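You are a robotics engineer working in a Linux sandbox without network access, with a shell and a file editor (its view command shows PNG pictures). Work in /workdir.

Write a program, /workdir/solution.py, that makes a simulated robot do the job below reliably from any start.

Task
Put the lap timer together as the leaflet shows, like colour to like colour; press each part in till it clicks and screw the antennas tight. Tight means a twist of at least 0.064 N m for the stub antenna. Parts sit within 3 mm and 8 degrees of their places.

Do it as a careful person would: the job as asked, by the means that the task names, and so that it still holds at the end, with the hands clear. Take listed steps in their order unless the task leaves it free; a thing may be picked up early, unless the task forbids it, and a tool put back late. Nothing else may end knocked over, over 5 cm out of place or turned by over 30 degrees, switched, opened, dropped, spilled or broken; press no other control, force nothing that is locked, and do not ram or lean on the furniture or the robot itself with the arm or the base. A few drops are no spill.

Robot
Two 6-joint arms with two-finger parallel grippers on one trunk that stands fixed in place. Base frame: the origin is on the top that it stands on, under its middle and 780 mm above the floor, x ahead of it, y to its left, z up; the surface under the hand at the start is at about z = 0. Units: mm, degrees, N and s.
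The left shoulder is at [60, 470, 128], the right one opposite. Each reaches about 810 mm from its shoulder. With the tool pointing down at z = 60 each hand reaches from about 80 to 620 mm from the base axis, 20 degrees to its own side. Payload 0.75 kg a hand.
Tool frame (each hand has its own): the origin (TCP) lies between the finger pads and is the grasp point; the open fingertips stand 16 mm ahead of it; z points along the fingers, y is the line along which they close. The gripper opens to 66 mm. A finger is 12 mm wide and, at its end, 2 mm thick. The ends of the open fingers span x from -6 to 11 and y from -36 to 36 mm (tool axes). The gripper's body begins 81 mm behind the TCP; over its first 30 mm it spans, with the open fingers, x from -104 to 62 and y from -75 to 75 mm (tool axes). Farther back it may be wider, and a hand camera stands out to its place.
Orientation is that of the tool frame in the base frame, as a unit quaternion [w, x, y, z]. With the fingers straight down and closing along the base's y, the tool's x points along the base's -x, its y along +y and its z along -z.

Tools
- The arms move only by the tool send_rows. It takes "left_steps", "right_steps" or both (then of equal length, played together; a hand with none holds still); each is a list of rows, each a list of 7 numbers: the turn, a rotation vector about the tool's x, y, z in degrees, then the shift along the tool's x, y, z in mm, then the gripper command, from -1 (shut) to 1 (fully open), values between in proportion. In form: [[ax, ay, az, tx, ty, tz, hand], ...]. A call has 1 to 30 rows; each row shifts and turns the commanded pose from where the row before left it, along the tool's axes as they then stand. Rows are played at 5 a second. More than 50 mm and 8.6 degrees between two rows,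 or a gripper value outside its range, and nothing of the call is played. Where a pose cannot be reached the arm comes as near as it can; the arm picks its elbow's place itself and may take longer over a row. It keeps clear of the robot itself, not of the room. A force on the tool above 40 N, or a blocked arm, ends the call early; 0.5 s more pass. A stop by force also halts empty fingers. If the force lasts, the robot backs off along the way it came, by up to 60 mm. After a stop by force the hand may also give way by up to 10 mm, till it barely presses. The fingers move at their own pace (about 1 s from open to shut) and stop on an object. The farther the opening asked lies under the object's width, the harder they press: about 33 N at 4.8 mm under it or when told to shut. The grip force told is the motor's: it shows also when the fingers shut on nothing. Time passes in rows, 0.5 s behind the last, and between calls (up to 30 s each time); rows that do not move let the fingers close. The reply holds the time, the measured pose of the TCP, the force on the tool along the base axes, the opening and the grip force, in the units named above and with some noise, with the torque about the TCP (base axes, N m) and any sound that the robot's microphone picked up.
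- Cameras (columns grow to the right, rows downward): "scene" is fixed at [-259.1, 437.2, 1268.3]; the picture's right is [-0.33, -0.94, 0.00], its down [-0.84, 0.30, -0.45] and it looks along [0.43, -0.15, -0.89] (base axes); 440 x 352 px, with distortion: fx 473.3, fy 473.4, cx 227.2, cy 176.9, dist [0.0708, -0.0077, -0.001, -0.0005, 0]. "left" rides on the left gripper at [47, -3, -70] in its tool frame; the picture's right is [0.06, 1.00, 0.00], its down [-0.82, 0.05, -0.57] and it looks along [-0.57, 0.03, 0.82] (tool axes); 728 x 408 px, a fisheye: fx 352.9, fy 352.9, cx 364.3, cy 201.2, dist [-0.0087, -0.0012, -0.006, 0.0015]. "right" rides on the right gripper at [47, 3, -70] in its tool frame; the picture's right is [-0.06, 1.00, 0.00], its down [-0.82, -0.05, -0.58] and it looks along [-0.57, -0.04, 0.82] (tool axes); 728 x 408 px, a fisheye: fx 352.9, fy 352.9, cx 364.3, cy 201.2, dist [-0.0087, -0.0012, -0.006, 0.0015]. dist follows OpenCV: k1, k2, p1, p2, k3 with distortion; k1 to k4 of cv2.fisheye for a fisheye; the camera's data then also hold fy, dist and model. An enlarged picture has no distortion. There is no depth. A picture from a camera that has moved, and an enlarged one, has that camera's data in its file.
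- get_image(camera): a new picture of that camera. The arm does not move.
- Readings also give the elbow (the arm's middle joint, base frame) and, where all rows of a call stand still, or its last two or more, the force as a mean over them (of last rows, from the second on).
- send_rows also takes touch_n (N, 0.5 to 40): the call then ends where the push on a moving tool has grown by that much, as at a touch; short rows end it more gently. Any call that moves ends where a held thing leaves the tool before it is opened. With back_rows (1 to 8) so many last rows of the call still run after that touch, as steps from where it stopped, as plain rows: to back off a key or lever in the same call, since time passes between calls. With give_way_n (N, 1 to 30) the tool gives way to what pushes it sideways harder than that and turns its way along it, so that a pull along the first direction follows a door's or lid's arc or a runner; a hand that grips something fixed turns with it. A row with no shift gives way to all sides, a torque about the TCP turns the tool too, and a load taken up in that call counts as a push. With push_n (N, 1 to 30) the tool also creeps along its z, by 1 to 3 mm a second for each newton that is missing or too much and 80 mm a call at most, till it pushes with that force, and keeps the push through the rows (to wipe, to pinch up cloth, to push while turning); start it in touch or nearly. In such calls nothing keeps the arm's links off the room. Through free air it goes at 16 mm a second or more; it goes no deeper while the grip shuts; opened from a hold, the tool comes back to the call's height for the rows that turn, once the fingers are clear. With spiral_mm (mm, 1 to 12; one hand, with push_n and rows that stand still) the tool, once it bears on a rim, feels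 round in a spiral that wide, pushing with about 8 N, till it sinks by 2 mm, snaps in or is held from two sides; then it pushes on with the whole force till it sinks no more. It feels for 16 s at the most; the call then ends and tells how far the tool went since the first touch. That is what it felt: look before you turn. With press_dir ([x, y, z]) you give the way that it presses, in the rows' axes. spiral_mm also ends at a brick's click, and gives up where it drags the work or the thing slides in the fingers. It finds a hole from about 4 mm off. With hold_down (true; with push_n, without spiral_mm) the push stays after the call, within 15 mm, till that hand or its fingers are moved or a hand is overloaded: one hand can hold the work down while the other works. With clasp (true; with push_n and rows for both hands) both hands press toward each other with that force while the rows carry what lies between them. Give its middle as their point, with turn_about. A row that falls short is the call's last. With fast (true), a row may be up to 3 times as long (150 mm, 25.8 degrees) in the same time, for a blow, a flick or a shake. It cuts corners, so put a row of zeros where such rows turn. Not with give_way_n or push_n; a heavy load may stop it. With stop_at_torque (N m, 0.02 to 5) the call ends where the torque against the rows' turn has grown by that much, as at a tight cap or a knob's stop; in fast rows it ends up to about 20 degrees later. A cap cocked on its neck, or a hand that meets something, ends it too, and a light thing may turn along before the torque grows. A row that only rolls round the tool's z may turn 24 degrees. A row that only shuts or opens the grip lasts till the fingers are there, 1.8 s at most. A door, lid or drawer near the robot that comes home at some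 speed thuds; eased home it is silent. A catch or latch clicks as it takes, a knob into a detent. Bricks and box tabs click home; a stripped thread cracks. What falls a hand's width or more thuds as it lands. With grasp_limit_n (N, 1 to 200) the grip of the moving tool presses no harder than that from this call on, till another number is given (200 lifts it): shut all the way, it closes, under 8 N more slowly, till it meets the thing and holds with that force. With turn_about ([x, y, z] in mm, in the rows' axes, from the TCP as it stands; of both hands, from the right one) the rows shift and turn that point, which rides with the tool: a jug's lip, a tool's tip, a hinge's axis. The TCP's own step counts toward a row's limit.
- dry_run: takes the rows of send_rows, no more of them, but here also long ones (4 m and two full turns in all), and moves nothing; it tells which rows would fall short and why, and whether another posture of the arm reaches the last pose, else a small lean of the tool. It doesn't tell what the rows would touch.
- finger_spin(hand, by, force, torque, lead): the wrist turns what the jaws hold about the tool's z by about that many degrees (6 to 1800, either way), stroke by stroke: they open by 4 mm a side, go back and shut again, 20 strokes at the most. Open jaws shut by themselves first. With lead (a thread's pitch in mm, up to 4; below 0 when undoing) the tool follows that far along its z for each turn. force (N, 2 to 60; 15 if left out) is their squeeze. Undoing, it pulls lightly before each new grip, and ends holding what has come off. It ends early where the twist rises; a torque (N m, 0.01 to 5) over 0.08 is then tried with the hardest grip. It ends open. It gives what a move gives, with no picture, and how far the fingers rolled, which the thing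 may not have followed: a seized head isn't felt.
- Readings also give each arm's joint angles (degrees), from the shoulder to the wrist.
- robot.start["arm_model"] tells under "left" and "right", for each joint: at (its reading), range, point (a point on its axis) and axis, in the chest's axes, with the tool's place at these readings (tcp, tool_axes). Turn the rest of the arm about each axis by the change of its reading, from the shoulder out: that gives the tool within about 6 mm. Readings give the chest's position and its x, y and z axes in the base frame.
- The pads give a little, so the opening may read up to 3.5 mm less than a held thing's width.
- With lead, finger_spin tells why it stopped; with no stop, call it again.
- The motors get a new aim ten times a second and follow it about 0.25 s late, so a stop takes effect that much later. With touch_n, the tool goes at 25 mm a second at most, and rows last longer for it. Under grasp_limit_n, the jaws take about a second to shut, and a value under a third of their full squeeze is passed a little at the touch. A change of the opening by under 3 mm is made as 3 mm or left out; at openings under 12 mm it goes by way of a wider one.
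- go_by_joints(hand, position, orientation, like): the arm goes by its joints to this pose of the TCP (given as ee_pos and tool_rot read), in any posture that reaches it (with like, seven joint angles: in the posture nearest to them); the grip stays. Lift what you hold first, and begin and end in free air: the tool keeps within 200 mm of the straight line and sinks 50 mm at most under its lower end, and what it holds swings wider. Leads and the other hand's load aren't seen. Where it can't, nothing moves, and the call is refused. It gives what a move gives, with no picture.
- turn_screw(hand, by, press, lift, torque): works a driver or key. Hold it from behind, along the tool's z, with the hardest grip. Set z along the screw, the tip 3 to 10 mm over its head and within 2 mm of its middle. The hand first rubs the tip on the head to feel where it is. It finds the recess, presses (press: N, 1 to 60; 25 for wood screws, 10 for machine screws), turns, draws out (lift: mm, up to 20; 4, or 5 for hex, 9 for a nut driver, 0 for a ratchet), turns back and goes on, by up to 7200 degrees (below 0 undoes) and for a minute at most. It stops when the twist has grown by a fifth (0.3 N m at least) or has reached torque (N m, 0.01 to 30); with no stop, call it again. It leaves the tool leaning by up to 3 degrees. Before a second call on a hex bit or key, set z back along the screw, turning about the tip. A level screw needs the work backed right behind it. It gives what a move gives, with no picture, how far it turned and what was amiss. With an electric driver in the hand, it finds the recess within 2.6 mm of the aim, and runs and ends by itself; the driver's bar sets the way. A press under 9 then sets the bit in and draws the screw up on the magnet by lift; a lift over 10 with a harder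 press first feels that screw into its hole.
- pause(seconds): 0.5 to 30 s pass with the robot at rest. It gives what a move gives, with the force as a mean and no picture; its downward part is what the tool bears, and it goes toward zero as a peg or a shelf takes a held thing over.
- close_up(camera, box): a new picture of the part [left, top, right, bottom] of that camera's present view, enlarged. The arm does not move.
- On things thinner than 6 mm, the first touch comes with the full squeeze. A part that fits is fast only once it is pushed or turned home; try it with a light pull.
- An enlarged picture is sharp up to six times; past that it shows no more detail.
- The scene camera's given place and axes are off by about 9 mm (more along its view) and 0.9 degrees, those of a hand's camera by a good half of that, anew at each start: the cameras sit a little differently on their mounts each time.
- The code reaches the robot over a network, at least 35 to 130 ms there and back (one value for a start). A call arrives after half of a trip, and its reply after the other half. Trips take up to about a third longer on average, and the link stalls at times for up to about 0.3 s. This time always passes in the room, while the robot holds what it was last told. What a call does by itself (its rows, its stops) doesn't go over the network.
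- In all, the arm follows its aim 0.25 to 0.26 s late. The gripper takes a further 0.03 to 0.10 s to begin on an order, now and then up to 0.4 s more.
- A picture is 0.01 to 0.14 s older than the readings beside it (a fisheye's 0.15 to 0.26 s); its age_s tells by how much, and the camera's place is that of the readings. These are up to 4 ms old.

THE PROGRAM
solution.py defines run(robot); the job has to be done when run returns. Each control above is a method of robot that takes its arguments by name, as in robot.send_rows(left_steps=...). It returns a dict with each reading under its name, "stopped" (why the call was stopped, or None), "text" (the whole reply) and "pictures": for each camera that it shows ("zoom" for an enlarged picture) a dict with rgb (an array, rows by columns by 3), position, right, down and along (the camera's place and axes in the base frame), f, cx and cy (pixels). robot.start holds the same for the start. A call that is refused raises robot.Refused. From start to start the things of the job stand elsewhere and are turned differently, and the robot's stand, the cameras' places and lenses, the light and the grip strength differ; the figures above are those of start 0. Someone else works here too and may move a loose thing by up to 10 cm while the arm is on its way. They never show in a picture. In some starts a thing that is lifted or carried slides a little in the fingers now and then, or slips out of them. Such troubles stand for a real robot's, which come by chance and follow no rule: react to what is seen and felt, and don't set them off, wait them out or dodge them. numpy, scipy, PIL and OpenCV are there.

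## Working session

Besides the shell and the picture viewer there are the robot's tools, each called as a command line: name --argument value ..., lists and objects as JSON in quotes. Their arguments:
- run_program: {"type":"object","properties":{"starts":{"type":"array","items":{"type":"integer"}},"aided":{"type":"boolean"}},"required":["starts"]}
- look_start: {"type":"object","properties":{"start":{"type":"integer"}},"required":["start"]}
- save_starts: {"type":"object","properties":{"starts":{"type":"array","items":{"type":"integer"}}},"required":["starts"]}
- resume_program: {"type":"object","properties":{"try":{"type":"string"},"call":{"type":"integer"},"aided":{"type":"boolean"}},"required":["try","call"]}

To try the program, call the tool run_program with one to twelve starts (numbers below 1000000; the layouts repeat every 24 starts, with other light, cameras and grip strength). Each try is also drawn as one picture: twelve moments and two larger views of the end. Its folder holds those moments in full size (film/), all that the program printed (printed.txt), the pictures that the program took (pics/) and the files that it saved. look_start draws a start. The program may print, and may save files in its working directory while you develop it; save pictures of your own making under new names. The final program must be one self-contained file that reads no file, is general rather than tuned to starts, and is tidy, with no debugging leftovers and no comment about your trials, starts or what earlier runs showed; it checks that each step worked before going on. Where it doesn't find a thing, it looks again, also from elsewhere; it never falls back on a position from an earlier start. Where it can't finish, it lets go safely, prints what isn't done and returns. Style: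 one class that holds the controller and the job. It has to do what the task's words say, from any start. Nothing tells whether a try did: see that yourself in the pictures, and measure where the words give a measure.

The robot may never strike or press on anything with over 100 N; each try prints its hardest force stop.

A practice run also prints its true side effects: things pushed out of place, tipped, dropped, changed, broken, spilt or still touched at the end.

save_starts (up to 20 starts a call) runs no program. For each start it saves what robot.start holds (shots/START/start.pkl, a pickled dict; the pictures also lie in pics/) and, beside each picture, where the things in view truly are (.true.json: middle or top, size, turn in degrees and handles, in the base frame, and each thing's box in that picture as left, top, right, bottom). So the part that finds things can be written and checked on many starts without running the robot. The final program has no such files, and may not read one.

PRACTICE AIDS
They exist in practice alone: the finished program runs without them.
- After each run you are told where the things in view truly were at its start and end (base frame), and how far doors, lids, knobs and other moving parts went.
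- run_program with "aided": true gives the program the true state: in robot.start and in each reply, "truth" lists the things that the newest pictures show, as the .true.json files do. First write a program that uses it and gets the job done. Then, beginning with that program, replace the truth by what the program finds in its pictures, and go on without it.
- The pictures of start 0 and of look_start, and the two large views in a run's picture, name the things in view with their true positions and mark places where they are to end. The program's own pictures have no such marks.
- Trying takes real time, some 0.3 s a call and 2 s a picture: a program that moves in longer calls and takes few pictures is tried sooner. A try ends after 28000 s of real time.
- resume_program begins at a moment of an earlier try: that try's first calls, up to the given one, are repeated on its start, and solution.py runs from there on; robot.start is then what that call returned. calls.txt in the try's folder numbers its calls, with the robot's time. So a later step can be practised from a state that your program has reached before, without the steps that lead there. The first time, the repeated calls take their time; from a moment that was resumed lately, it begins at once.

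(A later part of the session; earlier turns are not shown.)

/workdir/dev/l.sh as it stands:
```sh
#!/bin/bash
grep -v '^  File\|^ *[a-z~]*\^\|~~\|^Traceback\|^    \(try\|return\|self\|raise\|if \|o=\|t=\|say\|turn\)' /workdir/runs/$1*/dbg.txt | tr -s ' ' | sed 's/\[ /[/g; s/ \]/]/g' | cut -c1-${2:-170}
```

```bash
cd /workdir/dev && ./l.sh 036_start35 150 | sed -n '/===== beeper/,$p' | grep -v "base 0" | head -50; echo; ./l.sh 036_start30 150 | sed -n '/===== beeper/,/===== hood/p' | grep -v "base 0" | head -80
```

```text
===== beeper #168 p48
 grip cost 227 DETOUR tool [170.4 52.7 21.8 8.4 23.2 177.2] open 31 3.1s
 travelled 11s #171 t 234.9 tool [177.1 72.1 106.1 9. 23.2 177.] F [0.02, -0.36, 2.91] T [0.24, 0.05, -0.06] w 30.8 elb 377.1
 p48 base 1.00 0 [293.7 295.1 2.9] lean [-1.7 -0.8] rise 1.5 
 p48 rack 0.89 713 [303.9 96.8 0.7] lean [0.3 0.3] rise 2.7 
 p49 seek beeper 0.99 [184.6 62.8 7.9 -130.3 1.9 123.3] 0s
 grip cost 221 DETOUR tool [168.3 66.3 18.6 4.6 23.7 175.9] open 31 2.9s
 travelled 4s #174 t 239.8 tool [171.2 88.3 98.1 4.3 23.4 175.9] F [2.5, -6.53, -0.83] T [0.16, 0.08, -0.06] w 30.8 elb 393.1
 p50 sight 0.99/149 [184.7 61.8 8.4 -131. 1.3 123.3]
 p51 sight 0.96/182 [184. 61.7 9.3 -131.3 1.3 123.]
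 p52 sight 0.99/211 [184. 61.1 10.4 -131.2 1.2 123.1]
 p53 sight 1.00/212 [184.2 61.3 10.4 131.2 -1.1 -123.3]
 p54 sight 0.98/210 [184.2 61.4 10.8 -131.1 1.4 123.]
 grip #190 t 255.2 tool [168.6 64.6 20.9 3.6 24.2 176.5] F [1.56, -3.97, -0.62] T [0.18, 0.14, -0.03] w 20.2 elb 338.9
SET DOWN
 travelled 7s #193 t 261.2 tool [186.8 58.2 81.5 67.3 1.4 166.2] F [-3.86, 6.03, 0.25] T [-0.06, -0.23, 0.09] w 20.2 elb 290.0
 p55 base 1.00 0 [293.7 295.1 2.9] lean [0.3 0.3] rise 2.7 
 p55 rack 0.71 584 [304.4 100.4 1.9] lean [0.3 -0.1] rise 2.1 
 ! call 197 ["stopped in row 13: touch"]
===== beeper #200 p56
 grip cost 154 DETOUR tool [180.5 58.9 19.4 0.1 9.2 0.1] open 42 4.8s
 travelled 11s #202 t 282.9 tool [195.5 57.1 109. -1.4 10.6 -0.3] F [3.78, -9.12, -0.12] T [0.14, 0.11, 0.0] w 41.6 elb 324.0
 p56 rack 0.77 518 [299.9 93.6 0.6] lean [-1.7 -1.2] rise 2.5 
 p57 seek beeper 0.27 [188.3 42.9 11.7 -68.6 68.1 70.2] 1s
 p57 seek beeper 0.38 [178.9 55.1 2.7 -0.8 51.3 1.1] 0s
TROUBLE the beeper is not where it was
===== beeper #205 p58
 travelled 3s #206 t 288.8 tool [191.6 58.8 200.9 0.4 -0.1 -34.3] F [0.33, -2.03, -3.28] T [-0.2, -0.02, 0.04] w 66.0 elb 339.0
 p58 rack 0.76 547 [299. 94.3 1.4] lean [-2.1 -0.4] rise 2.7 
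 p58 seek beeper 0.49 [45.9 -371.7 13.1 19.5 87.8 -19.7] 1s
 travelled 5s #208 t 293.2 tool [240.6 59.9 203.9 3.4 14.5 34.1] F [-3.54, 6.15, -2.54] T [0.08, -0.02, -0.03] w 66.0 elb 322.2
 p59 rack 0.72 527 [298.3 90.5 1.] lean [-2.2 -0.9] rise 2.3 
 p59 seek beeper 0.72 [164.9 52. 3.1 0.5 50.6 -0.6] 1s
 grip cost 68 tool [182.7 51.7 21.7 59.3 -0.6 169.3] open 42 0.4s
 travelled 9s #210 t 301.4 tool [235.5 50.1 88.4 -56. 3. -170.4] F [-4.07, 5.97, 0.3] T [0.04, -0.09, 0.01] w 42.0 elb 281.0
 p60 base 1.00 33 [274.9 299.6 2.6] lean [0.3 -0.1] rise 2.1 
 p60 rack 0.82 532 [304.2 97.2 2.1] lean [-0.5 -1.1] rise 3.7 
 p61 seek beeper 0.83 [189.8 58.1 -0.9 74.9 4.2 -155.9] 1s
 grip cost 153 DETOUR tool [177.9 56.7 19.1 -13.1 -1.6 -172.1] open 42 4.3s
 travelled 5s #213 t 308.0 tool [190.2 59.5 93.7 -13. 0.6 -172.4] F [2.92, -7.88, -0.56] T [0.18, 0.12, -0.04] w 42.0 elb 323.1
 p62 sight 0.91/161 [191.9 57.4 -1.3 68.2 2.1 -159.4]
 p63 sight 0.98/181 [190.4 57.2 -1.8 66.6 2. -160.1]
 p64 sight 0.91/222 [189.8 57.1 -1.3 66.5 2.5 -160.]
 p65 sight 0.95/222 [189.6 57.2 -1.1 66.4 2.7 -159.9]
 p66 sight 0.93/223 [189.8 57.4 -1. 66.5 2.7 -159.9]
 grip #235 t 330.4 tool [181. 56.6 19.1 -22.3 -2.5 -172.] F [-1.24, 3.68, 0.8] T [0.07, 0.05, 0.01] w 20.5 elb 298.1
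SET DOWN
 travelled 8s #238 t 336.7 tool [183.2 50.5 75.5 -10.3 -4.9 -135.] F [3.21, -7.95, -1.46] T [0.16, 0.1, -0.01] w 20.5 elb 329.9
 p67 base 1.00 0 [274.9 299.6 2.6] lean [0.3 -0.1] rise 2.1 
 p67 rack 0.76 687 [302.8 96.6 0.7] lean [-0. 0.1] rise 1.7 

===== beeper #224 p59
 grip cost 209 DETOUR tool [244.1 203.3 22.1 -15.5 14. 94.5] open 31 3.7s
 travelled 10s #227 t 330.1 tool [241.7 229.5 103.8 -15.4 14.3 94.7] F [0.78, -0.13, 3.34] T [0.13, 0.15, -0.07] w 30.8 elb 481.1
 p59 rack 0.68 522 [278.2 71. 1.6] lean [2.1 0.3] rise -2.5 
 p60 seek beeper 0.79 [251.8 173.8 6.3 -73.9 67.6 71.7] 0s
 grip cost 175 DETOUR tool [250.1 194. 15. -16.3 14.3 93.6] open 42 3.6s
 travelled 5s #230 t 336.0 tool [246.4 221.1 94.4 -16.2 14.4 93.7] F [-2.45, 3.39, -0.3] T [0.14, 0.14, -0.07] w 41.8 elb 471.8
 p61 sight 0.80/199 0.32/201 [252.2 175.5 8.8 -75.4 68.5 71.3]
 p62 sight 0.95/243 [252.5 176.2 10.1 -76.6 69.5 70.5]
 p63 sight 0.73/305 0.14/302 [252.9 176.7 10.1 -75.7 68.4 71.4]
 grip #239 t 345.3 tool [252.6 194.8 18.7 -19.6 16.7 93.6] F [-0.68, 0.68, 1.73] T [0.07, 0.12, -0.11] w 20.4 elb 420.9
SET DOWN
 ! call 242 ['left hand out of reach, approached as far as the arm can: row 9 (row 9: the arm is stretched; short by 4.0 mm and 1.0 degrees)']
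 travelled 11s #243 t 353.8 tool [455.1 65. 63.9 9.8 -17.9 44.2] F [11.47, -14.2, -0.26] T [0.19, 0.07, 0.09] w 20.4 elb 256.0
 p64 rack 0.66 51 [273.1 62.2 0.7] lean [2.9 1.6] rise -3.8 multi 0.23 
 ! call 248 ["stopped in row 13: touch"]
===== beeper #251 p65
 grip cost 123 tool [457.8 71.7 22.2 -17.7 -6.6 -134.] open 42 1.6s
 travelled 15s #255 t 378.9 tool [474. 85.9 96.4 -18.2 -5.7 -133.8] F [15.17, -11.23, 1.1] T [0.08, 0.18, -0.06] w 42.4 elb 309.1
 p65 rack 0.77 325 [271.9 63.7 1.4] lean [2.3 0.7] rise -3.6 
 p66 seek beeper 0.96 [447.4 60.7 2.8 -18.4 46.3 43.2] 0s
 grip cost 115 tool [456.9 69.8 23.4 -15.2 -5. -133.6] open 42 1.8s
 travelled 8s #260 t 385.4 tool [472.8 84.3 96.4 -15.4 -3.9 -133.] F [14.89, -12.27, 1.61] T [0.09, 0.18, -0.06] w 42.4 elb 301.8
 p67 sight 0.96/183 [447.2 61. 2.6 -18.3 46.3 43.2]
 p68 sight 0.96/226 [447.3 60.7 2.6 -18.3 45.8 43.3]
 p69 sight 0.99/282 [447.6 60.5 3. -17.7 45.9 43.1]
 p70 sight 0.99/280 [448.5 60.1 5.8 -17.3 45.5 43.]
 grip #276 t 401.9 tool [459.5 68.3 28.7 -14. -5.3 -134.1] F [3.93, -3.33, -0.48] T [-0.05, -0.05, 0.02] w 20.4 elb 294.8
 travelled 11s #280 t 409.7 tool [276.9 237. 79.5 31.9 24.8 -99.] F [0.16, -0.95, 2.39] T [0.19, 0.16, 0.09] w 20.4 elb 353.1
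 held 1.00 1.00/1 [7.9 0.1 -25.8 55.3 0.1 -171.3] miss [7.7 -0.6 38.2]
 held 1.00 1.00/1 [8.6 0. -25.2 55.2 -0. -171.3] miss [-1.6 0.3 12.9]
 held 1.00 1.00/1 [8.6 0. -25.2 55.2 -0. -171.3] miss [-0.6 0. 4.8]
 peck from [-1. -0.4 2.5] #291
 held 1.00 1.00/1 [8.6 0. -25.2 55.2 -0. -171.3] miss [-0.1 -0.6 -3.3]
 before #293 t 423.0 tool [267.5 239.9 41.6 31.9 25. -99.8] F [-2.0, -3.3, 6.9] T [0.11, 0.09, 0.05] w 20.4 elb 338.0
 ! call 294 ['heard: snap', "stopped in row 12: touch"]
 pushed #295 t 427.7 tool [268.1 239.2 38.8 32.5 24.3 -99.5] F [-1.24, 2.33, -0.38] T [-0.1, -0.02, -0.06] w 20.4 elb 337.0
 seat 1.00 42 [-13.5 -50.9 10.7 -0.1 1.4 75.] off 0.5
===== cell #299 p76
 grip cost 10 tool [178.7 190. 19.4 0.3 0.4 -65.9] open 40 0.1s
 travelled 4s #301 t 436.1 tool [180.5 187.4 110.1 0.2 0. -66.1] F [3.07, -5.89, 0.18] T [0.2, 0.06, -0.05] w 40.4 elb 442.1
 p76 rack 0.80 423 [272.7 75.9 2.3] lean [2.2 0.7] rise -1.5 
 p77 seek cell 0.94 [172.5 203.4 8.3 -1. -1.2 -154.4] 0s
 grip cost 10 tool [173. 202.7 19.3 -1.2 -0.1 -64.4] open 40 0.1s
 travelled 2s #304 t 438.3 tool [175.1 202.9 103.6 -1.5 0. -64.4] F [2.79, -6.04, 0.12] T [0.21, 0.06, -0.08] w 40.4 elb 455.9
 p78 sight 0.88/401 [173.7 203.5 6.9 -0.8 -2.2 -154.2]
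 p79 sight 0.82/515 0.60/495 [174.2 203.2 9.1 -1.1 -0.8 -154.]
 p80 sight 0.79/624 0.55/591 [174.1 202.9 9.6 -0.9 -1.7 -153.9]
 p81 sight 0.80/622 0.63/591 [174.1 203.1 9.6 -0.9 -1.6 -154.]
 grip #316 t 450.6 tool [174.9 202.8 21. -1.3 -0.6 -63.9] F [0.94, -2.84, -0.87] T [-0.12, -0.06, 0.02] w 16.9 elb 411.2
 ! call 319 ['stopped in row 6: the held thing left the tool']
TROUBLE the cell slipped out of the fingers
===== cell #321 p82
 travelled 1s #322 t 460.1 tool [189.2 227.9 202.1 -0.6 -0.5 -35.1] F [0.33, -0.46, -3.51] T [-0.2, -0.02, 0.02] w 66.0 elb 495.0
 p82 rack 0.84 481 [272.6 74.5 1.4] lean [2.5 0.5] rise -2.9 
 p82 seek cell 0.84 [180. 213.5 5.8 1.3 -2.6 -135.3] 0s
 grip cost 9 tool [180.4 213.1 16.8 -0.8 -2.2 -45.3] open 40 0.1s
 travelled 2s #324 t 462.7 tool [180.9 211.4 113.5 -1.9 -2.8 -45.] F [0.25, -0.26, 2.76] T [0.18, 0.17, 0.02] w 40.0 elb 473.0
 p83 rack 0.89 526 [273.6 74.6 2.2] lean [2.2 0.5] rise -1.2 
 p84 seek cell 0.90 [179.9 213.9 7.3 1.2 -2.1 -134.6] 0s
 grip cost 9 tool [180.3 213.5 18.4 -0.5 -1.9 -44.6] open 40 0.1s
 travelled 2s #327 t 465.0 tool [178.6 216.1 103. -0.7 -2.2 -45.1] F [0.7, -0.52, 3.45] T [0.18, 0.14, 0.02] w 40.0 elb 469.0
 p85 sight 0.88/411 [180.6 214.1 8.1 1. -1.6 -134.4]
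 p86 sight 0.84/517 0.61/537 [180.7 214.4 9.6 0.5 -0.6 -134.2]
 p87 sight 0.81/628 0.58/601 [180.1 214.5 9.7 0.6 -0.8 -134.1]
 grip #335 t 473.2 tool [181.1 213.8 20.1 -0.1 -0.8 -44.1] F [0.31, -1.09, 5.16] T [0.21, 0.06, -0.06] w 16.9 elb 414.2
 travelled 9s #339 t 481.7 tool [230.3 341.4 77.6 -0.2 0.6 91.6] F [0.7, -0.18, 2.76] T [0.04, 0.17, -0.02] w 16.9 elb 496.0
 held 0.70 0.71/13 [-0.9 0. -9.9 -0.6 0.6 -89.8] miss [-7.1 6.6 30.3]
 held 0.63 0.64/13 [-0.9 -0. -9.9 -0.5 0.5 -89.9] miss [-0.2 2.2 12.7]
 held 0.64 0.64/13 [-1. -0. -9.7 -0.7 0.7 -90.] miss [0.3 0.1 7.6]
 peck from [-0. -2.9 3.7] #348
 held 0.76 0.76/5 [-1.1 -0.1 -9.5 -0.7 0.7 -90.1] miss [-0.7 -1.1 -6.1]
 before #352 t 498.2 tool [237.9 335.5 41. -0.3 -0.4 91.5] F [-4.8, -1.4, -0.7] T [-0.22, -0.2, 0.07] w 16.9 elb 474.0
 ! call 353 ['heard: snap', "stopped in row 17: touch"]
 pushed #354 t 504.2 tool [238. 334.6 31.1 -1.4 -0.7 91.4] F [2.42, -2.37, -3.73] T [0.0, -0.12, -0.01] w 16.9 elb 471.0
 seat 0.95 393 [-51.3 38.4 25.1 -1.3 0. 0.1] off 1.6
===== cell #358 p93
 grip cost 34 tool [147.3 71.7 19.1 -8.1 12. 68.2] open 40 0.3s
 travelled 5s #361 t 513.5 tool [156.7 87.7 98.5 -8.5 11.7 68.4] F [0.5, -0.82, 2.87] T [0.16, 0.01, -0.06] w 39.8 elb 390.1
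 p93 rack 0.64 369 [270.7 74.5 2.] lean [2.4 0.8] rise -3.3 
```

```bash
cd /workdir/dev && wc -l p1_vision.py p2_models.py p3_job.py dbg.py && cat p3_job.py | sed -n 1,520p
```

```text
  335 p1_vision.py
  157 p2_models.py
  795 p3_job.py
   97 dbg.py
 1384 total


# The job

JOINTS = [0, 1, 3, 4, 5, 6]
FRICTION = np.array([0.13, 0.45, 0.3, 0.1, 0.15, 0.08])
AIMS = ((0, 0), (0, 0), (0.6, 0), (-0.6, 0), (0, 0.6), (0, -0.6), (1.2, 0), (-1.2, 0))
PINCH = frame((0, 0, 9))
DETOUR = 90
SNUG = (0.4, 0.6, 0.4, 0.6, 0.7, 0.6)
SLIDES = ((0.93, 1.1, SNUG, (3, 5, 7, 9)), (0.75, 1.25, (0.6, 0.7, 1, 1.5, 5, 2), (-4, 0, 4, 8), (-4, 4)),
          (0.55, 1.25, (2, 0.7, 2, 1.5, 5, 2), (-6, 0, 7), range(-96, 97, 12), (25,)))
PARKED = frame((300, -420, 260)) @ DOWN
SURVEY = [frame(spot, (0, tilt, 0)) @ DOWN for spot, tilt in (((370, 400, 260), 10), ((220, 170, 250), 15),
                                                              ((350, 90, 260), 10), ((410, 130, 260), -15))]


class LapTimerJob:
    """Controls the left arm and does the job. A step that goes wrong raises RuntimeError and is tried again."""

    def __init__(self, robot):
        self.robot, start = robot, robot.start
        self.arm = start["arm_model"]["left"]
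        joints = np.array(self.arm["point"] + [self.arm["tcp"]])
        self.shoulder = joints[1] + start["chest position"]
        self.links = norm(np.diff(joints[[1, 3, 5, 7]], axis=0), axis=1)
        self.held, self.hold, self.grip, self.slack, self.clicked = None, None, 1.0, np.zeros(6), False
        self.take_readings(start)
        self.nominal_mount = self.mount = inv(self.read) @ camera_pose(start["pictures"]["left"])
        self.lean, self.rise, self.levels, self.gain = np.zeros(3), 0.0, [], None

        self.base, self.rack, self.hood = timer_base(), parts_rack(), hood()
        self.antennas = [antenna(*post) for post in POSTS]
        self.parts = [*map(card, SLOTS), processor(), beeper(), *map(cell, HOLDERS), self.hood, *self.antennas]
        for part in self.parts:
            if part.cradle is not None:
                part.on, part.pose = self.rack, part.cradle
        self.hand = SimpleNamespace()
        foot = [(lathe(*self.shoulder[:2], [(r, 0), (r, top)], 8), "black", 0) for r, top in ((110, 20), (70, 130))]
        self.room = [thing("robot", foot + [(lathe(0, 0, [(70, 0), (70, 600)], 8), "grey", 0)], pose=frame())]

    # The arm

    def take_readings(self, reply):
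        self.reply, self.width = reply, reply["left_width"]
        self.read = self.reading("left")

    def reading(self, side):
        turn = Rotation.from_quat(np.roll(self.reply[side + "_tool_rot"], -1))
        return frame(self.reply[side + "_ee_pos"], turn.as_matrix())

    def bearing(self, pose):
        return np.degrees(np.arctan2(pose[1, 3] - self.shoulder[1], pose[0, 3] - self.shoulder[0]))

    def levelled(self, pose, sign=1):
        """A pose as read, corrected for the lean and height that the pictures showed; sign -1 is the way back."""
        lean = frame(turn=sign * apply(spin(self.bearing(pose)), self.lean))
        return frame(pose[:3, 3] + sign * self.rise * UP, (lean @ pose)[:3, :3])

    @property
    def tool(self):
        return self.levelled(self.read)

    def jacobian(self):
        chain, columns = frame(self.reply["chest position"]), []
        for j in JOINTS:
            axis, point = np.array(self.arm["axis"][j]), np.array(self.arm["point"][j])
            now = chain[:3, :3] @ axis
            columns.append(np.r_[np.radians(np.cross(now, self.read[:3, 3] - apply(chain, point))), now])
            turn = self.reply["left_joint angles"][j] - self.arm["at"][j]
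            chain = chain @ frame(point) @ frame(turn=axis * turn) @ frame(-point)
        return np.array(columns).T

    def line(self, start, goal, step):
        """Poses along a straight line, with the wrist turned the way that stays inside its range."""
        ends = [np.r_[p[:3, 3], plumb(-p[:3, 2]), wrap(heading(p @ DOWN) - self.bearing(p))] for p in (start, goal)]
        count = max(1, int(np.ceil(norm(ends[1][:3] - ends[0][:3]) / step)))
        while True:
            poses = np.array([frame(v[:3], v[3:6]) @ spin(v[6] + self.bearing(frame(v[:3]))) @ DOWN
                              for v in np.linspace(*ends, count + 1)])
            turn = np.degrees(Rotation.from_matrix((inv(poses[:-1]) @ poses[1:])[:, :3, :3]).magnitude()).max()
            if turn < 8.5:
                return poses
            count = int(count * turn / 8.5) + 1

    def rows(self, poses):
        steps = [twist(inv(a) @ b).tolist() for a, b in zip(poses, poses[1:])]
        return [step[3:] + step[:3] + [self.grip] for step in steps]

    def still(self, count):
        return [[0.0] * 6 + [self.grip]] * count

    def send(self, rows, **options):
        """Play rows; tells whether they all ran."""
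        for first in range(0, len(rows), 30):
            self.take_readings(self.robot.send_rows(left_steps=rows[first:first + 30], **options))
            self.clicked = self.clicked or "snap" in self.reply["text"]
            if self.reply["stopped"]:
                self.slack[:] = 0
                return False
        return True

    def move(self, goal, step=40, hold=1, touching=False):
        """Go straight to a pose. On short ways each joint is first sent on by as much as friction holds it back."""
        start, goal, jacobian = self.read, self.levelled(goal, -1), self.jacobian()
        turns = np.linalg.solve(jacobian, gap(goal, start))
        way = np.clip(turns * np.maximum(norm(jacobian[:3], axis=0), 0.6) / 0.8, -1, 1) * (np.abs(turns).max() < 15)
        lead = np.abs(way) * (np.sign(way) * FRICTION - self.slack)
        begin, end = (shifted(pose, jacobian @ lead) for pose in (start, goal))
        ran = self.send(self.rows([start, *self.line(begin, end, step)]) + self.still(hold))
        self.check_grip()
        if not ran:
            raise RuntimeError("the arm met something on its way")
        turns, left = (np.linalg.solve(self.jacobian(), gap(goal, pose)) for pose in (start, self.read))
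        self.slack = self.slack + lead + left
        if not touching:
            followed = np.sign(turns) * (turns - left) > 0.08
            self.slack = np.where(followed, np.sign(turns) * FRICTION, np.clip(self.slack, -FRICTION, FRICTION))

    def settle(self, goal, within):
        """Creep up to a pose till the readings agree with it."""
        for _ in range(6):
            self.move(goal, 8)
            if norm(gap(goal, self.tool)[:3] * (1, 1, 0.5)) < within:
                break

    def set_grip(self, width, force=200):
        self.grip = float(np.clip(width / 33 - 1, -1, 1))
        self.send(self.still(3), grasp_limit_n=force)

    def check_grip(self):
        part = self.held
        if part and self.reply["stopped"]:
            self.send(self.still(4))
        if part and self.width < part.size - 6:
            self.lose(part)
            raise RuntimeError(f"the {part.name} slipped out of the fingers")

    def park_right_arm(self):
        start = self.reading("right")
        way = gap(PARKED, start)
        count = 1 + int(max(norm(way[:3]) / 45, norm(way[3:]) / 8))
        poses = [shifted(start, change) for change in np.linspace(0, way, count + 1)]
        self.take_readings(self.robot.send_rows(right_steps=self.rows(poses)[:30]))

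    # What is where

    def pose_of(self, item):
        if item.on is None:
            return item.pose
        carrier = self.tool if item.on is self.hand else item.on.pose
        return None if carrier is None else carrier @ item.pose

    def put(self, item, pose, on=None):
        item.on = on
        item.pose = pose if on is None else inv(self.tool if on is self.hand else on.pose) @ pose
        self.held = next((part for part in self.parts if part.on is self.hand), None)

    def lose(self, item):
        item.last_seen = self.pose_of(item)
        self.put(item, None)

    def load(self, holder):
        return [part for part in self.parts if part.on is holder]

    def whole(self, item):
        """The model of a thing together with the parts that it holds."""
        load = [solid for part in self.load(item) for solid in moved(part.model.solids, part.pose)]
        return shape(item.model.solids + load) if load else item.model

    def known(self, *but):
        items = [self.base, self.rack, *self.parts, *self.room]
        return [item for item in items if not any(item is other for other in but) and self.pose_of(item) is not None]

    # Keeping clear

    def posture(self, poses):
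        """The elbow's and the wrist's place for tool poses, and a cost for nearing the ends of the joints' ranges."""
        upper, fore, hand = self.links
        axes = (self.levelled(poses[-1], -1) @ inv(poses[-1]))[:3, :3] @ poses[:, :3, :3]
        wrist = poses[:, :3, 3] - hand * axes[..., 2]
        reach = wrist - self.shoulder
        span = norm(reach, axis=1)
        sink = angle(reach, UP) - np.degrees(np.arccos(np.clip((upper ** 2 + span ** 2 - fore ** 2) / (2 * upper * span), -1, 1)))
        radians = np.radians(sink)[:, None]
        elbow = self.shoulder + upper * (unit(reach * (1, 1, 0)) * np.sin(radians) + UP * np.cos(radians))
        bend = angle(wrist - elbow, axes[..., 2])
        roll = angle(np.cross(wrist - elbow, axes[..., 2]), axes[..., 1])
        beyond = [span - upper - fore + 12, 3 * (sink - 75), 25 - bend, 3 * (bend - 118), 0.4 * (roll - 145),
                  0.8 * (30 - reach @ (0.974, 0.225, 0))]
        return elbow, wrist, (np.maximum(beyond, 0) ** 2).sum(0) + 2e-4 * roll ** 2

    def crowding(self, poses, width, room, load=(), but=(), sag=0.0):
        """A cost for each tool pose: the arm, the hand or its load comes closer to something than room, or strains."""
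        def penalty(intrusion):
            return np.maximum(intrusion, 0) ** 2 + 12 * np.maximum(intrusion - room + 1.5, 0) ** 2

        poses = np.array(poses)
        hand = hand_points(round(width))
        points = np.vstack([hand, np.reshape(load, (-1, 3))])
        elbow, wrist, cost = self.posture(poses)
        points = points @ poses[:, :3, :3].transpose(0, 2, 1) + poses[:, None, :3, 3]
        cost += np.maximum(55 - 0.5 * norm(points[:, :len(hand), :2] - self.shoulder[:2], axis=2).min(1), 0) ** 2
        points = np.concatenate([np.linspace(elbow, wrist, 6, axis=1), points], 1) - sag * UP
        margins = np.r_[90, [45] * 5, np.clip(-0.08 * hand[:, 2], 0, 8), np.zeros(len(load))] + room
        cost += penalty((margins - 2 - points[..., 2]).max(1))
        for item in self.known(self.held, *but):
            own = apply(inv(self.pose_of(item)), points)
            doubt = 12 if item.name in ("leaflet", "wall") else 0
            low, high = item.model.points.min(0), item.model.points.max(0)
            pose_index, point_index = np.nonzero(np.maximum(low - own, own - high).max(2) < margins + doubt)
            sides = own[pose_index, point_index] @ item.model.planes[:, :3].T + item.model.planes[:, 3]
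            distance = np.maximum.reduceat(sides, item.model.first, axis=1).min(1)
            intrusion = np.zeros(len(poses))
            np.maximum.at(intrusion, pose_index, margins[point_index] + doubt - distance)
            cost += penalty(intrusion)
        return cost

    def burden(self):
        return apply(self.held.pose, skin(self.held.model)) if self.held else ()

    def travel(self, goal):
        """Go up, across and down to a pose, by the lowest way that keeps clear of everything known if the arm sags."""
        def raised(pose, height):
            return lifted(pose, max(0.0, height - pose[2, 3]))

        start, width, load = self.tool, max(self.width, 33 * (self.grip + 1)), self.burden()
        middle = frame((270, 250, 0), (0, 0, heading(goal @ DOWN))) @ DOWN
        sag, best = min(18, 0.2 * norm(gap(goal, start))), None
        for detour, height in product(([], [middle]), range(60, 261, 20)):
            stops = [raised(pose, height) for pose in (start, *detour, goal)]
            poses = np.vstack([self.line(a, b, 20) for a, b in zip(stops, stops[1:])])
            cost = norm(self.crowding(poses, width, 22, load, sag=sag)) + 0.1 * height + 30 * len(detour)
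            if best is None or cost < best[0]:
                best = cost, stops
            if best[0] < 0.1 * height + 10:
                break
        for stop in best[1]:
            if min(norm(gap(stop, self.tool)), norm(gap(stop, goal))) > 4:
                self.move(stop, hold=0)
        self.move(goal, hold=2)
        self.recall_level()

    # Seeing

    def look(self, box=NEAR):
        picture = self.robot.close_up(camera="left", box=box)["pictures"]["zoom"]
        if self.gain is None:
            self.gain = white_balance(picture["rgb"])
        view = make_view(picture, self.gain)
        self.read = camera_pose(picture) @ inv(self.nominal_mount)
        view.camera, view.fingers = self.tool @ self.mount, shape(finger_solids(self.width))
        return view

    def calibrate_mount(self):
        """Find out how the camera sits on the hand, from the fingers in its picture."""
        view, spread = self.look(), np.diag(np.square([5, 5, 5, 0.3, 0.3, 0.3]))
        tries = [fit(view, view.fingers, inv(self.nominal_mount @ frame((0, 0, depth))), spread, search=70)
                 for depth in range(-12, 13, 4)]
        found = fit(view, view.fingers, max(tries, key=lambda t: t.score).pose, spread)
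        self.mount = inv(found.pose)
        return found.score > 0.75

    def backdrop(self, view, item):
        others = self.known(item, *self.load(item))
        return [(view.fingers, inv(self.mount))] + [(o.model, inv(view.camera) @ self.pose_of(o)) for o in others]

    def refit(self, view, part, pose, spread, search):
        """Fit a part near a pose in the base frame; a round part keeps its turn about its axis."""
        free = np.where(np.arange(-3, 3) == part.axis, 0.01, 1)
        found = fit(view, part.model, inv(view.camera) @ pose, spread * np.outer(free, free), self.backdrop(view, part), search)
        found.pose = view.camera @ found.pose
        return found

    def recall_level(self):
        """Take the lean and height last seen from about this pose; gives how many degrees that may be off."""
        def distance(level):
            return norm(level[0][:3, 3] - self.read[:3, 3]) + 0.6 * angle(level[0][:3, 0], self.read[:3, 0])

        if not self.levels:
            return 4.0
        level = min(reversed(self.levels), key=lambda level: distance(level) // 60)
        self.lean, self.rise = level[1:]
        return 0.4 + 0.008 * distance(level)

    def level_on(self, view, holder, seen):
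        """Take the pose in which the camera sees the base or the rack. They stand level, which levels the readings."""
        self.lean = self.lean - apply(spin(-self.bearing(self.read)), plumb((self.tool @ self.mount @ seen)[:3, 2]))
        self.rise -= (self.tool @ self.mount @ seen)[2, 3]
        self.levels.append((self.read, self.lean, self.rise))
        view.camera = self.tool @ self.mount
        pose = view.camera @ seen
        holder.pose = frame((*pose[:2, 3], 0), (0, 0, heading(pose)))

    def locate(self, view, holder, search):
        """Refresh the pose of the base or the rack; gives how well the picture agrees, 1 where it hardly shows them."""
        def refit(doubt, shift, search, height=0):
            spread = leeway(holder.pose, frame(self.tool[:3, 3]), doubt * np.array([0, 0, 2, 1, 1, 0]))
            spread += leeway(holder.pose, holder.pose, (shift, shift, 0.1, 0.05, 0.05, shift / 3))
            return fit(view, model, inv(view.camera) @ lifted(holder.pose, height), spread, backdrop, search)

        doubt = self.recall_level()
        view.camera = self.tool @ self.mount
        model, backdrop = self.whole(holder), self.backdrop(view, holder)
        found = refit(doubt, 15 if search else 2, search)
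        if found.count < 50:
            return 1.0
        if found.score < 0.6:
            others = [refit(doubt + 1.5, 15, search, height) for height in (-7, 0, 7)] if search else [refit(doubt, 5, 30)]
            found = max([found, *others], key=lambda f: (f.score - 0.08 * (f is not found)) * (f.count >= 50))
        if found.score > 0.4:
            self.level_on(view, holder, found.pose)
        return found.score

    def confirm(self, view, holder, search):
        """Refresh the pose of the base or the rack; tells whether it still stands about where it stood."""
        score = self.locate(view, holder, search)
        if score < (0.55 if search else 0.4):
            better, pose = self.seek(view, holder)
            if better > max(0.6, score + 0.1):
                if norm(gap(pose, holder.pose)) > 35:
                    return False
                self.level_on(view, holder, inv(view.camera) @ pose)
                return True
        return score > (0.4 if search else 0.25)

    def guesses(self, view, item):
        """Poses that would put a thing's key patch on a patch of that colour that nothing known accounts for."""
        keys = [item.key] if item.key else []
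        keys += [(part.key[0], apply(part.pose, part.key[1]), part.key[2]) for part in self.load(item)]
        eye, others = view.camera[:3, 3], self.known(item, *self.load(item))
        for colour, point, area in [key for key in keys if key[0] != "black"][::-1][:4] or keys[-1:]:
            taken = [apply(self.pose_of(o), o.key[1]) - eye for o in others if o.key and o.key[0] == colour]
            for middle, pixels in zip(*blobs(view, colour)):
                ray = rays_of(view, middle)
                way = view.camera[:3, :3] @ ray
                if way[2] > -0.3 or any(norm(np.cross(way, spot)) < 16 for spot in taken):
                    continue
                heights = {o.name: eye[2] + way[2] * cast(o.model, inv(view.camera) @ self.pose_of(o), ray[None])[0][0]
                           for o in others}
                floor = max(0.0, *(heights.pop(name, 0.0) for name in ("base", "rack", "hood")))
                size = pixels * ((floor - eye[2]) / way[2] / view.f) ** 2 * ray[2] ** 3 / area
                if max(heights.get(o.name, 0) for o in self.room) > 25 or not 0.2 < size < 3:
                    continue
                for rest, span in item.rests:
                    poses = [lifted(spin(yaw) @ rest, floor) for yaw in range(0, span, 12)]
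                    spots = [apply(pose, point) for pose in poses]
                    yield [frame(eye + way * (spot[2] - eye[2]) / way[2] - spot) @ pose for pose, spot in zip(poses, spots)]

    def seek(self, view, item):
        """Search a whole picture for a thing; gives the best score and pose."""
        def refine(pose, others, spans):
            spread = leeway(pose, frame(pose[:3, 3]), (8, 8, 4, 3, 3, 6))
            return fit(view, model, inv(view.camera) @ pose, spread, others, spans=spans)

        model, backdrop, best = self.whole(item), self.backdrop(view, item), (0.0, None)
        for poses in self.guesses(view, item):
            rough = [refine(pose, backdrop[:1], (int(view.f / 25), 4)) for pose in poses]
            for found in sorted(rough, key=merit)[-2:]:
                found = refine(view.camera @ found.pose, backdrop, (12, 8, 5, 3, 3, 3))
                pose = view.camera @ found.pose
                score = found.score * min(1.0, found.count / (0.6 * len(outline(view, model, found.pose, ()).points) + 10))
                if item.last_seen is not None:
                    score -= min(0.1, 0.001 * norm(pose[:3, 3] - item.last_seen[:3, 3]))
                if score > best[0]:
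                    best = score, pose
            if best[0] > 0.7 and self.load(item):
                break
        return best

    def spot(self, view, item, least=0.6):
        score, pose = self.seek(view, item)
        if score < least:
            return False
        if item is self.base or item is self.rack:
            self.level_on(view, item, inv(view.camera) @ pose)
            self.locate(view, item, 0)
        else:
            self.put(item, pose)
        return True

    def add_pale_face(self, views, item, pale, wood, xs, ys, yaws):
        """Place a wall or the leaflet where its probe points best fall on pale and on wooden parts of the pictures."""
        probes, signs = np.array(pale + wood, float), np.r_[np.ones(len(pale)), -np.ones(len(wood))]
        spots, maps, scores = np.array(list(product(xs, ys, [0]))), [paleness(view) for view in views], []
        for yaw in yaws:
            points = spots[:, None] + apply(spin(yaw), probes)
            scores.append(sum(sample(image, project(view, apply(inv(view.camera), points)), cv2.BORDER_CONSTANT) @ signs
                              for view, image in zip(views, maps)))
        turn, spot = np.unravel_index(np.argmax(scores), np.shape(scores))
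        item.pose = frame(spots[spot], (0, 0, yaws[turn]))
        self.room.append(item)

    def map_room(self, views):
        offsets, along = (5, 12, 25), range(-300, 301, 30)
        face, desk = [(0, y, z) for y in along for z in offsets], [(-x, y, 0) for y in along for x in offsets]
        self.add_pale_face(views, wall(), face, desk, [350], range(580, 900, 3), range(86, 95))
        face = [(0.506 * z, y, z) for y in np.linspace(-205, 205, 11) for z in (3, 9, 30)]
        desk = [(-x, y, 0) for y in np.linspace(-205, 205, 11) for x in (4, 10, 18)]
        for side, z, offset in product((-1, 1), (4, 25, 50), (5, 14)):
            face.append((0.506 * z, side * (210 - offset), z))
            desk.append((0.506 * z, side * (210 + offset), z))
        self.add_pale_face(views, leaflet(), face, desk, range(340, 600, 5), range(0, 480, 8), range(-24, 25, 2))

    def overview(self):
        """A wide picture, levelled on the base and the rack where it shows them."""
        view = self.look(WIDE)
        for holder in (self.base, self.rack):
            if holder.pose is None:
                self.spot(view, holder)
            else:
                self.locate(view, holder, 25)
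        return view

    def survey(self):
        views, calibrated = [], False
        for pose in SURVEY:
            self.move(pose)
            calibrated = calibrated or self.calibrate_mount()
            views.append(self.overview())
        self.map_room(views)
        for part in self.parts:
            if part.pose is None:
                score, pose = max((self.seek(view, part) for view in views), key=lambda result: result[0])
                if score > 0.55:
                    self.put(part, pose)

    def find(self, item):
        """Look for a thing around the place where it was last seen, then all over the desk."""
        last = item.last_seen
        places = [] if last is None else [(*last[:2, 3], yaw) for yaw in (0, 70, -70)]
        places += [(x, y, 0) for x, y in ((300, 290), (200, 160), (300, 30), (450, 60), (400, 230), (300, 460), (190, 300))]
        if not self.held:
            self.grip = 1.0
        for x, y, yaw in places:
            poses = [backed(frame((x, y, 0), (a, b, 0)) @ spin(yaw + turn) @ DOWN, 200)
                     for a, b, turn in product((0, -15, 15, 30), (0, -15, 15, -30, 30), (0, -35))]
            slant = [0.01 * angle(pose[:3, 2], -UP) ** 2 for pose in poses]
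            self.travel(poses[np.argmin(self.crowding(poses, 66, 18, self.burden()) + slant)])
            view = self.overview()
            if item.pose is not None or self.spot(view, item):
                return
        raise RuntimeError(f"the {item.name} was not found")

    # Taking parts

    def easiest(self, part, tools, width, limit=np.inf):
        """Of tool poses at a part or its place, the one with most room there and on the way in: its cost and index."""
        tools = np.array(tools)
        slant = angle(tools[:, :3, 2], -UP)
        costs = 0.03 * slant ** 2 + np.where(slant > 56, np.inf, 0) + 0.02 * angle(tools[:, :3, 0], self.read[:3, 0])
        for old in part.tried:
            costs += 60 * ((norm(tools[:, :3, 3] - old[:3, 3], axis=1) < 10) & (np.abs(tools - old)[:, :3, :3].max((1, 2)) < 0.2))
        for back, room, share in ((0, 5, 1), (25, 7, 0.3), (55, 10, 0.2)):
            hopeful = costs < limit
            if hopeful.any():
                costs[hopeful] += share * self.crowding(backed(tools[hopeful], back), width, room, but=[part])
        return costs.min(), costs.argmin()

    def free_spot(self, part):
        """The place on the desk that has most room for a part and the hand."""
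        radius = norm(part.model.points[:, :2], axis=1).max() + 25
        disc = skin(shape([(lathe(0, 0, [(radius, 20), (radius, 25)], 12), "black", 0)]))
        tools = [frame((x, y, 60)) @ DOWN for x, y in product(range(170, 451, 20), range(40, 561, 20))]
        way = [0.02 * norm(gap(tool, self.pose_of(part))[:2]) for tool in tools]
        return frame(tools[np.argmin(self.crowding(tools, 40, 30, disc, [part]) + way)][:3, 3] * (1, 1, 0))

    def laying(self, part, grip, spot, limit=np.inf):
        """The best way to lay a part that is held so on a spot, as upright as can be: its cost and the tool's pose."""
        best = limit, None
        for rest, _ in part.rests:
            tools = [spot @ spin(yaw) @ rest @ turn @ grip for yaw in range(0, 360, 45) for turn in part.turns]
            tilt = 0.02 * angle(rest[:3, 2], UP) ** 2
            cost, index = self.easiest(part, tools, part.size + 6, best[0] - tilt)
            if cost + tilt < best[0]:
                best = cost + tilt, tools[index]
        return best

    def choose_grip(self, part):
        """The grip that best suits both where a part lies and its seat; where that is poor, one to lay it elsewhere."""
        pose, best = self.pose_of(part), SimpleNamespace(cost=3000, open=None)
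        pose = lifted(pose, max(0.0, -apply(pose, part.model.points)[:, 2].min()))
        for detour in (False, True):
            spot = self.free_spot(part) if detour and best.cost > DETOUR else None
            for grip in sorted(part.grips, key=lambda grip: grip.cost):
                cost = DETOUR if detour else grip.cost
                if cost >= best.cost:
                    break
                taking, index = self.easiest(part, [pose @ turn @ grip.open for turn in part.turns], grip.opening, best.cost - cost)
                cost, turn = cost + taking, part.turns[index]
                if cost >= best.cost:
                    continue
                if detour:
                    cost += self.laying(part, grip.shut, spot, best.cost - cost)[0]
                else:
                    seats = [self.base.pose @ part.seat @ turn @ grip.shut for turn in part.turns]
                    cost += self.easiest(part, seats, part.size + 5, best.cost - cost)[0]
                if cost < best.cost - 1e-6:
                    best = SimpleNamespace(cost=cost, open=turn @ grip.open, shut=turn @ grip.shut, opening=grip.opening, detour=detour)
        if best.open is None:
            self.lose(part)
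            raise RuntimeError(f"the {part.name} lies so that it cannot be gripped")
        return best

    def sight(self, part, search):
        """Take a close look at a part that is about to be gripped.

        In a hole it may have come to lean, and a row of like edges, as the hood's vents, may lock a fit one edge off.
        """
        def refit(pose, deviations, search):
            return self.refit(view, part, pose, leeway(pose, frame(apply(pose, part.key[1])), deviations), search)

        view, holder = self.look(), part.on
        steady = holder is not None and self.confirm(view, holder, search)
        pose, loose = self.pose_of(part), np.array([10, 10, 4, 4, 4, 8]) * (1 if search > 25 else 0.4)
        found = refit(pose, (1.5, 1.5, 1, 0.7, 0.7, 2), 0) if steady else refit(pose, loose, search)
        if found.score < 0.85 and holder is None:
            found = max([found] + [refit(found.pose @ frame((0, y, 0)), loose, 0) for y in (-6, 6)], key=merit)
        elif found.score < 0.7:
            leans = [shifted(pose, np.r_[0, 0, 0, a, b, 0]) for a, b in product((-14, 0, 14), repeat=2)]
```

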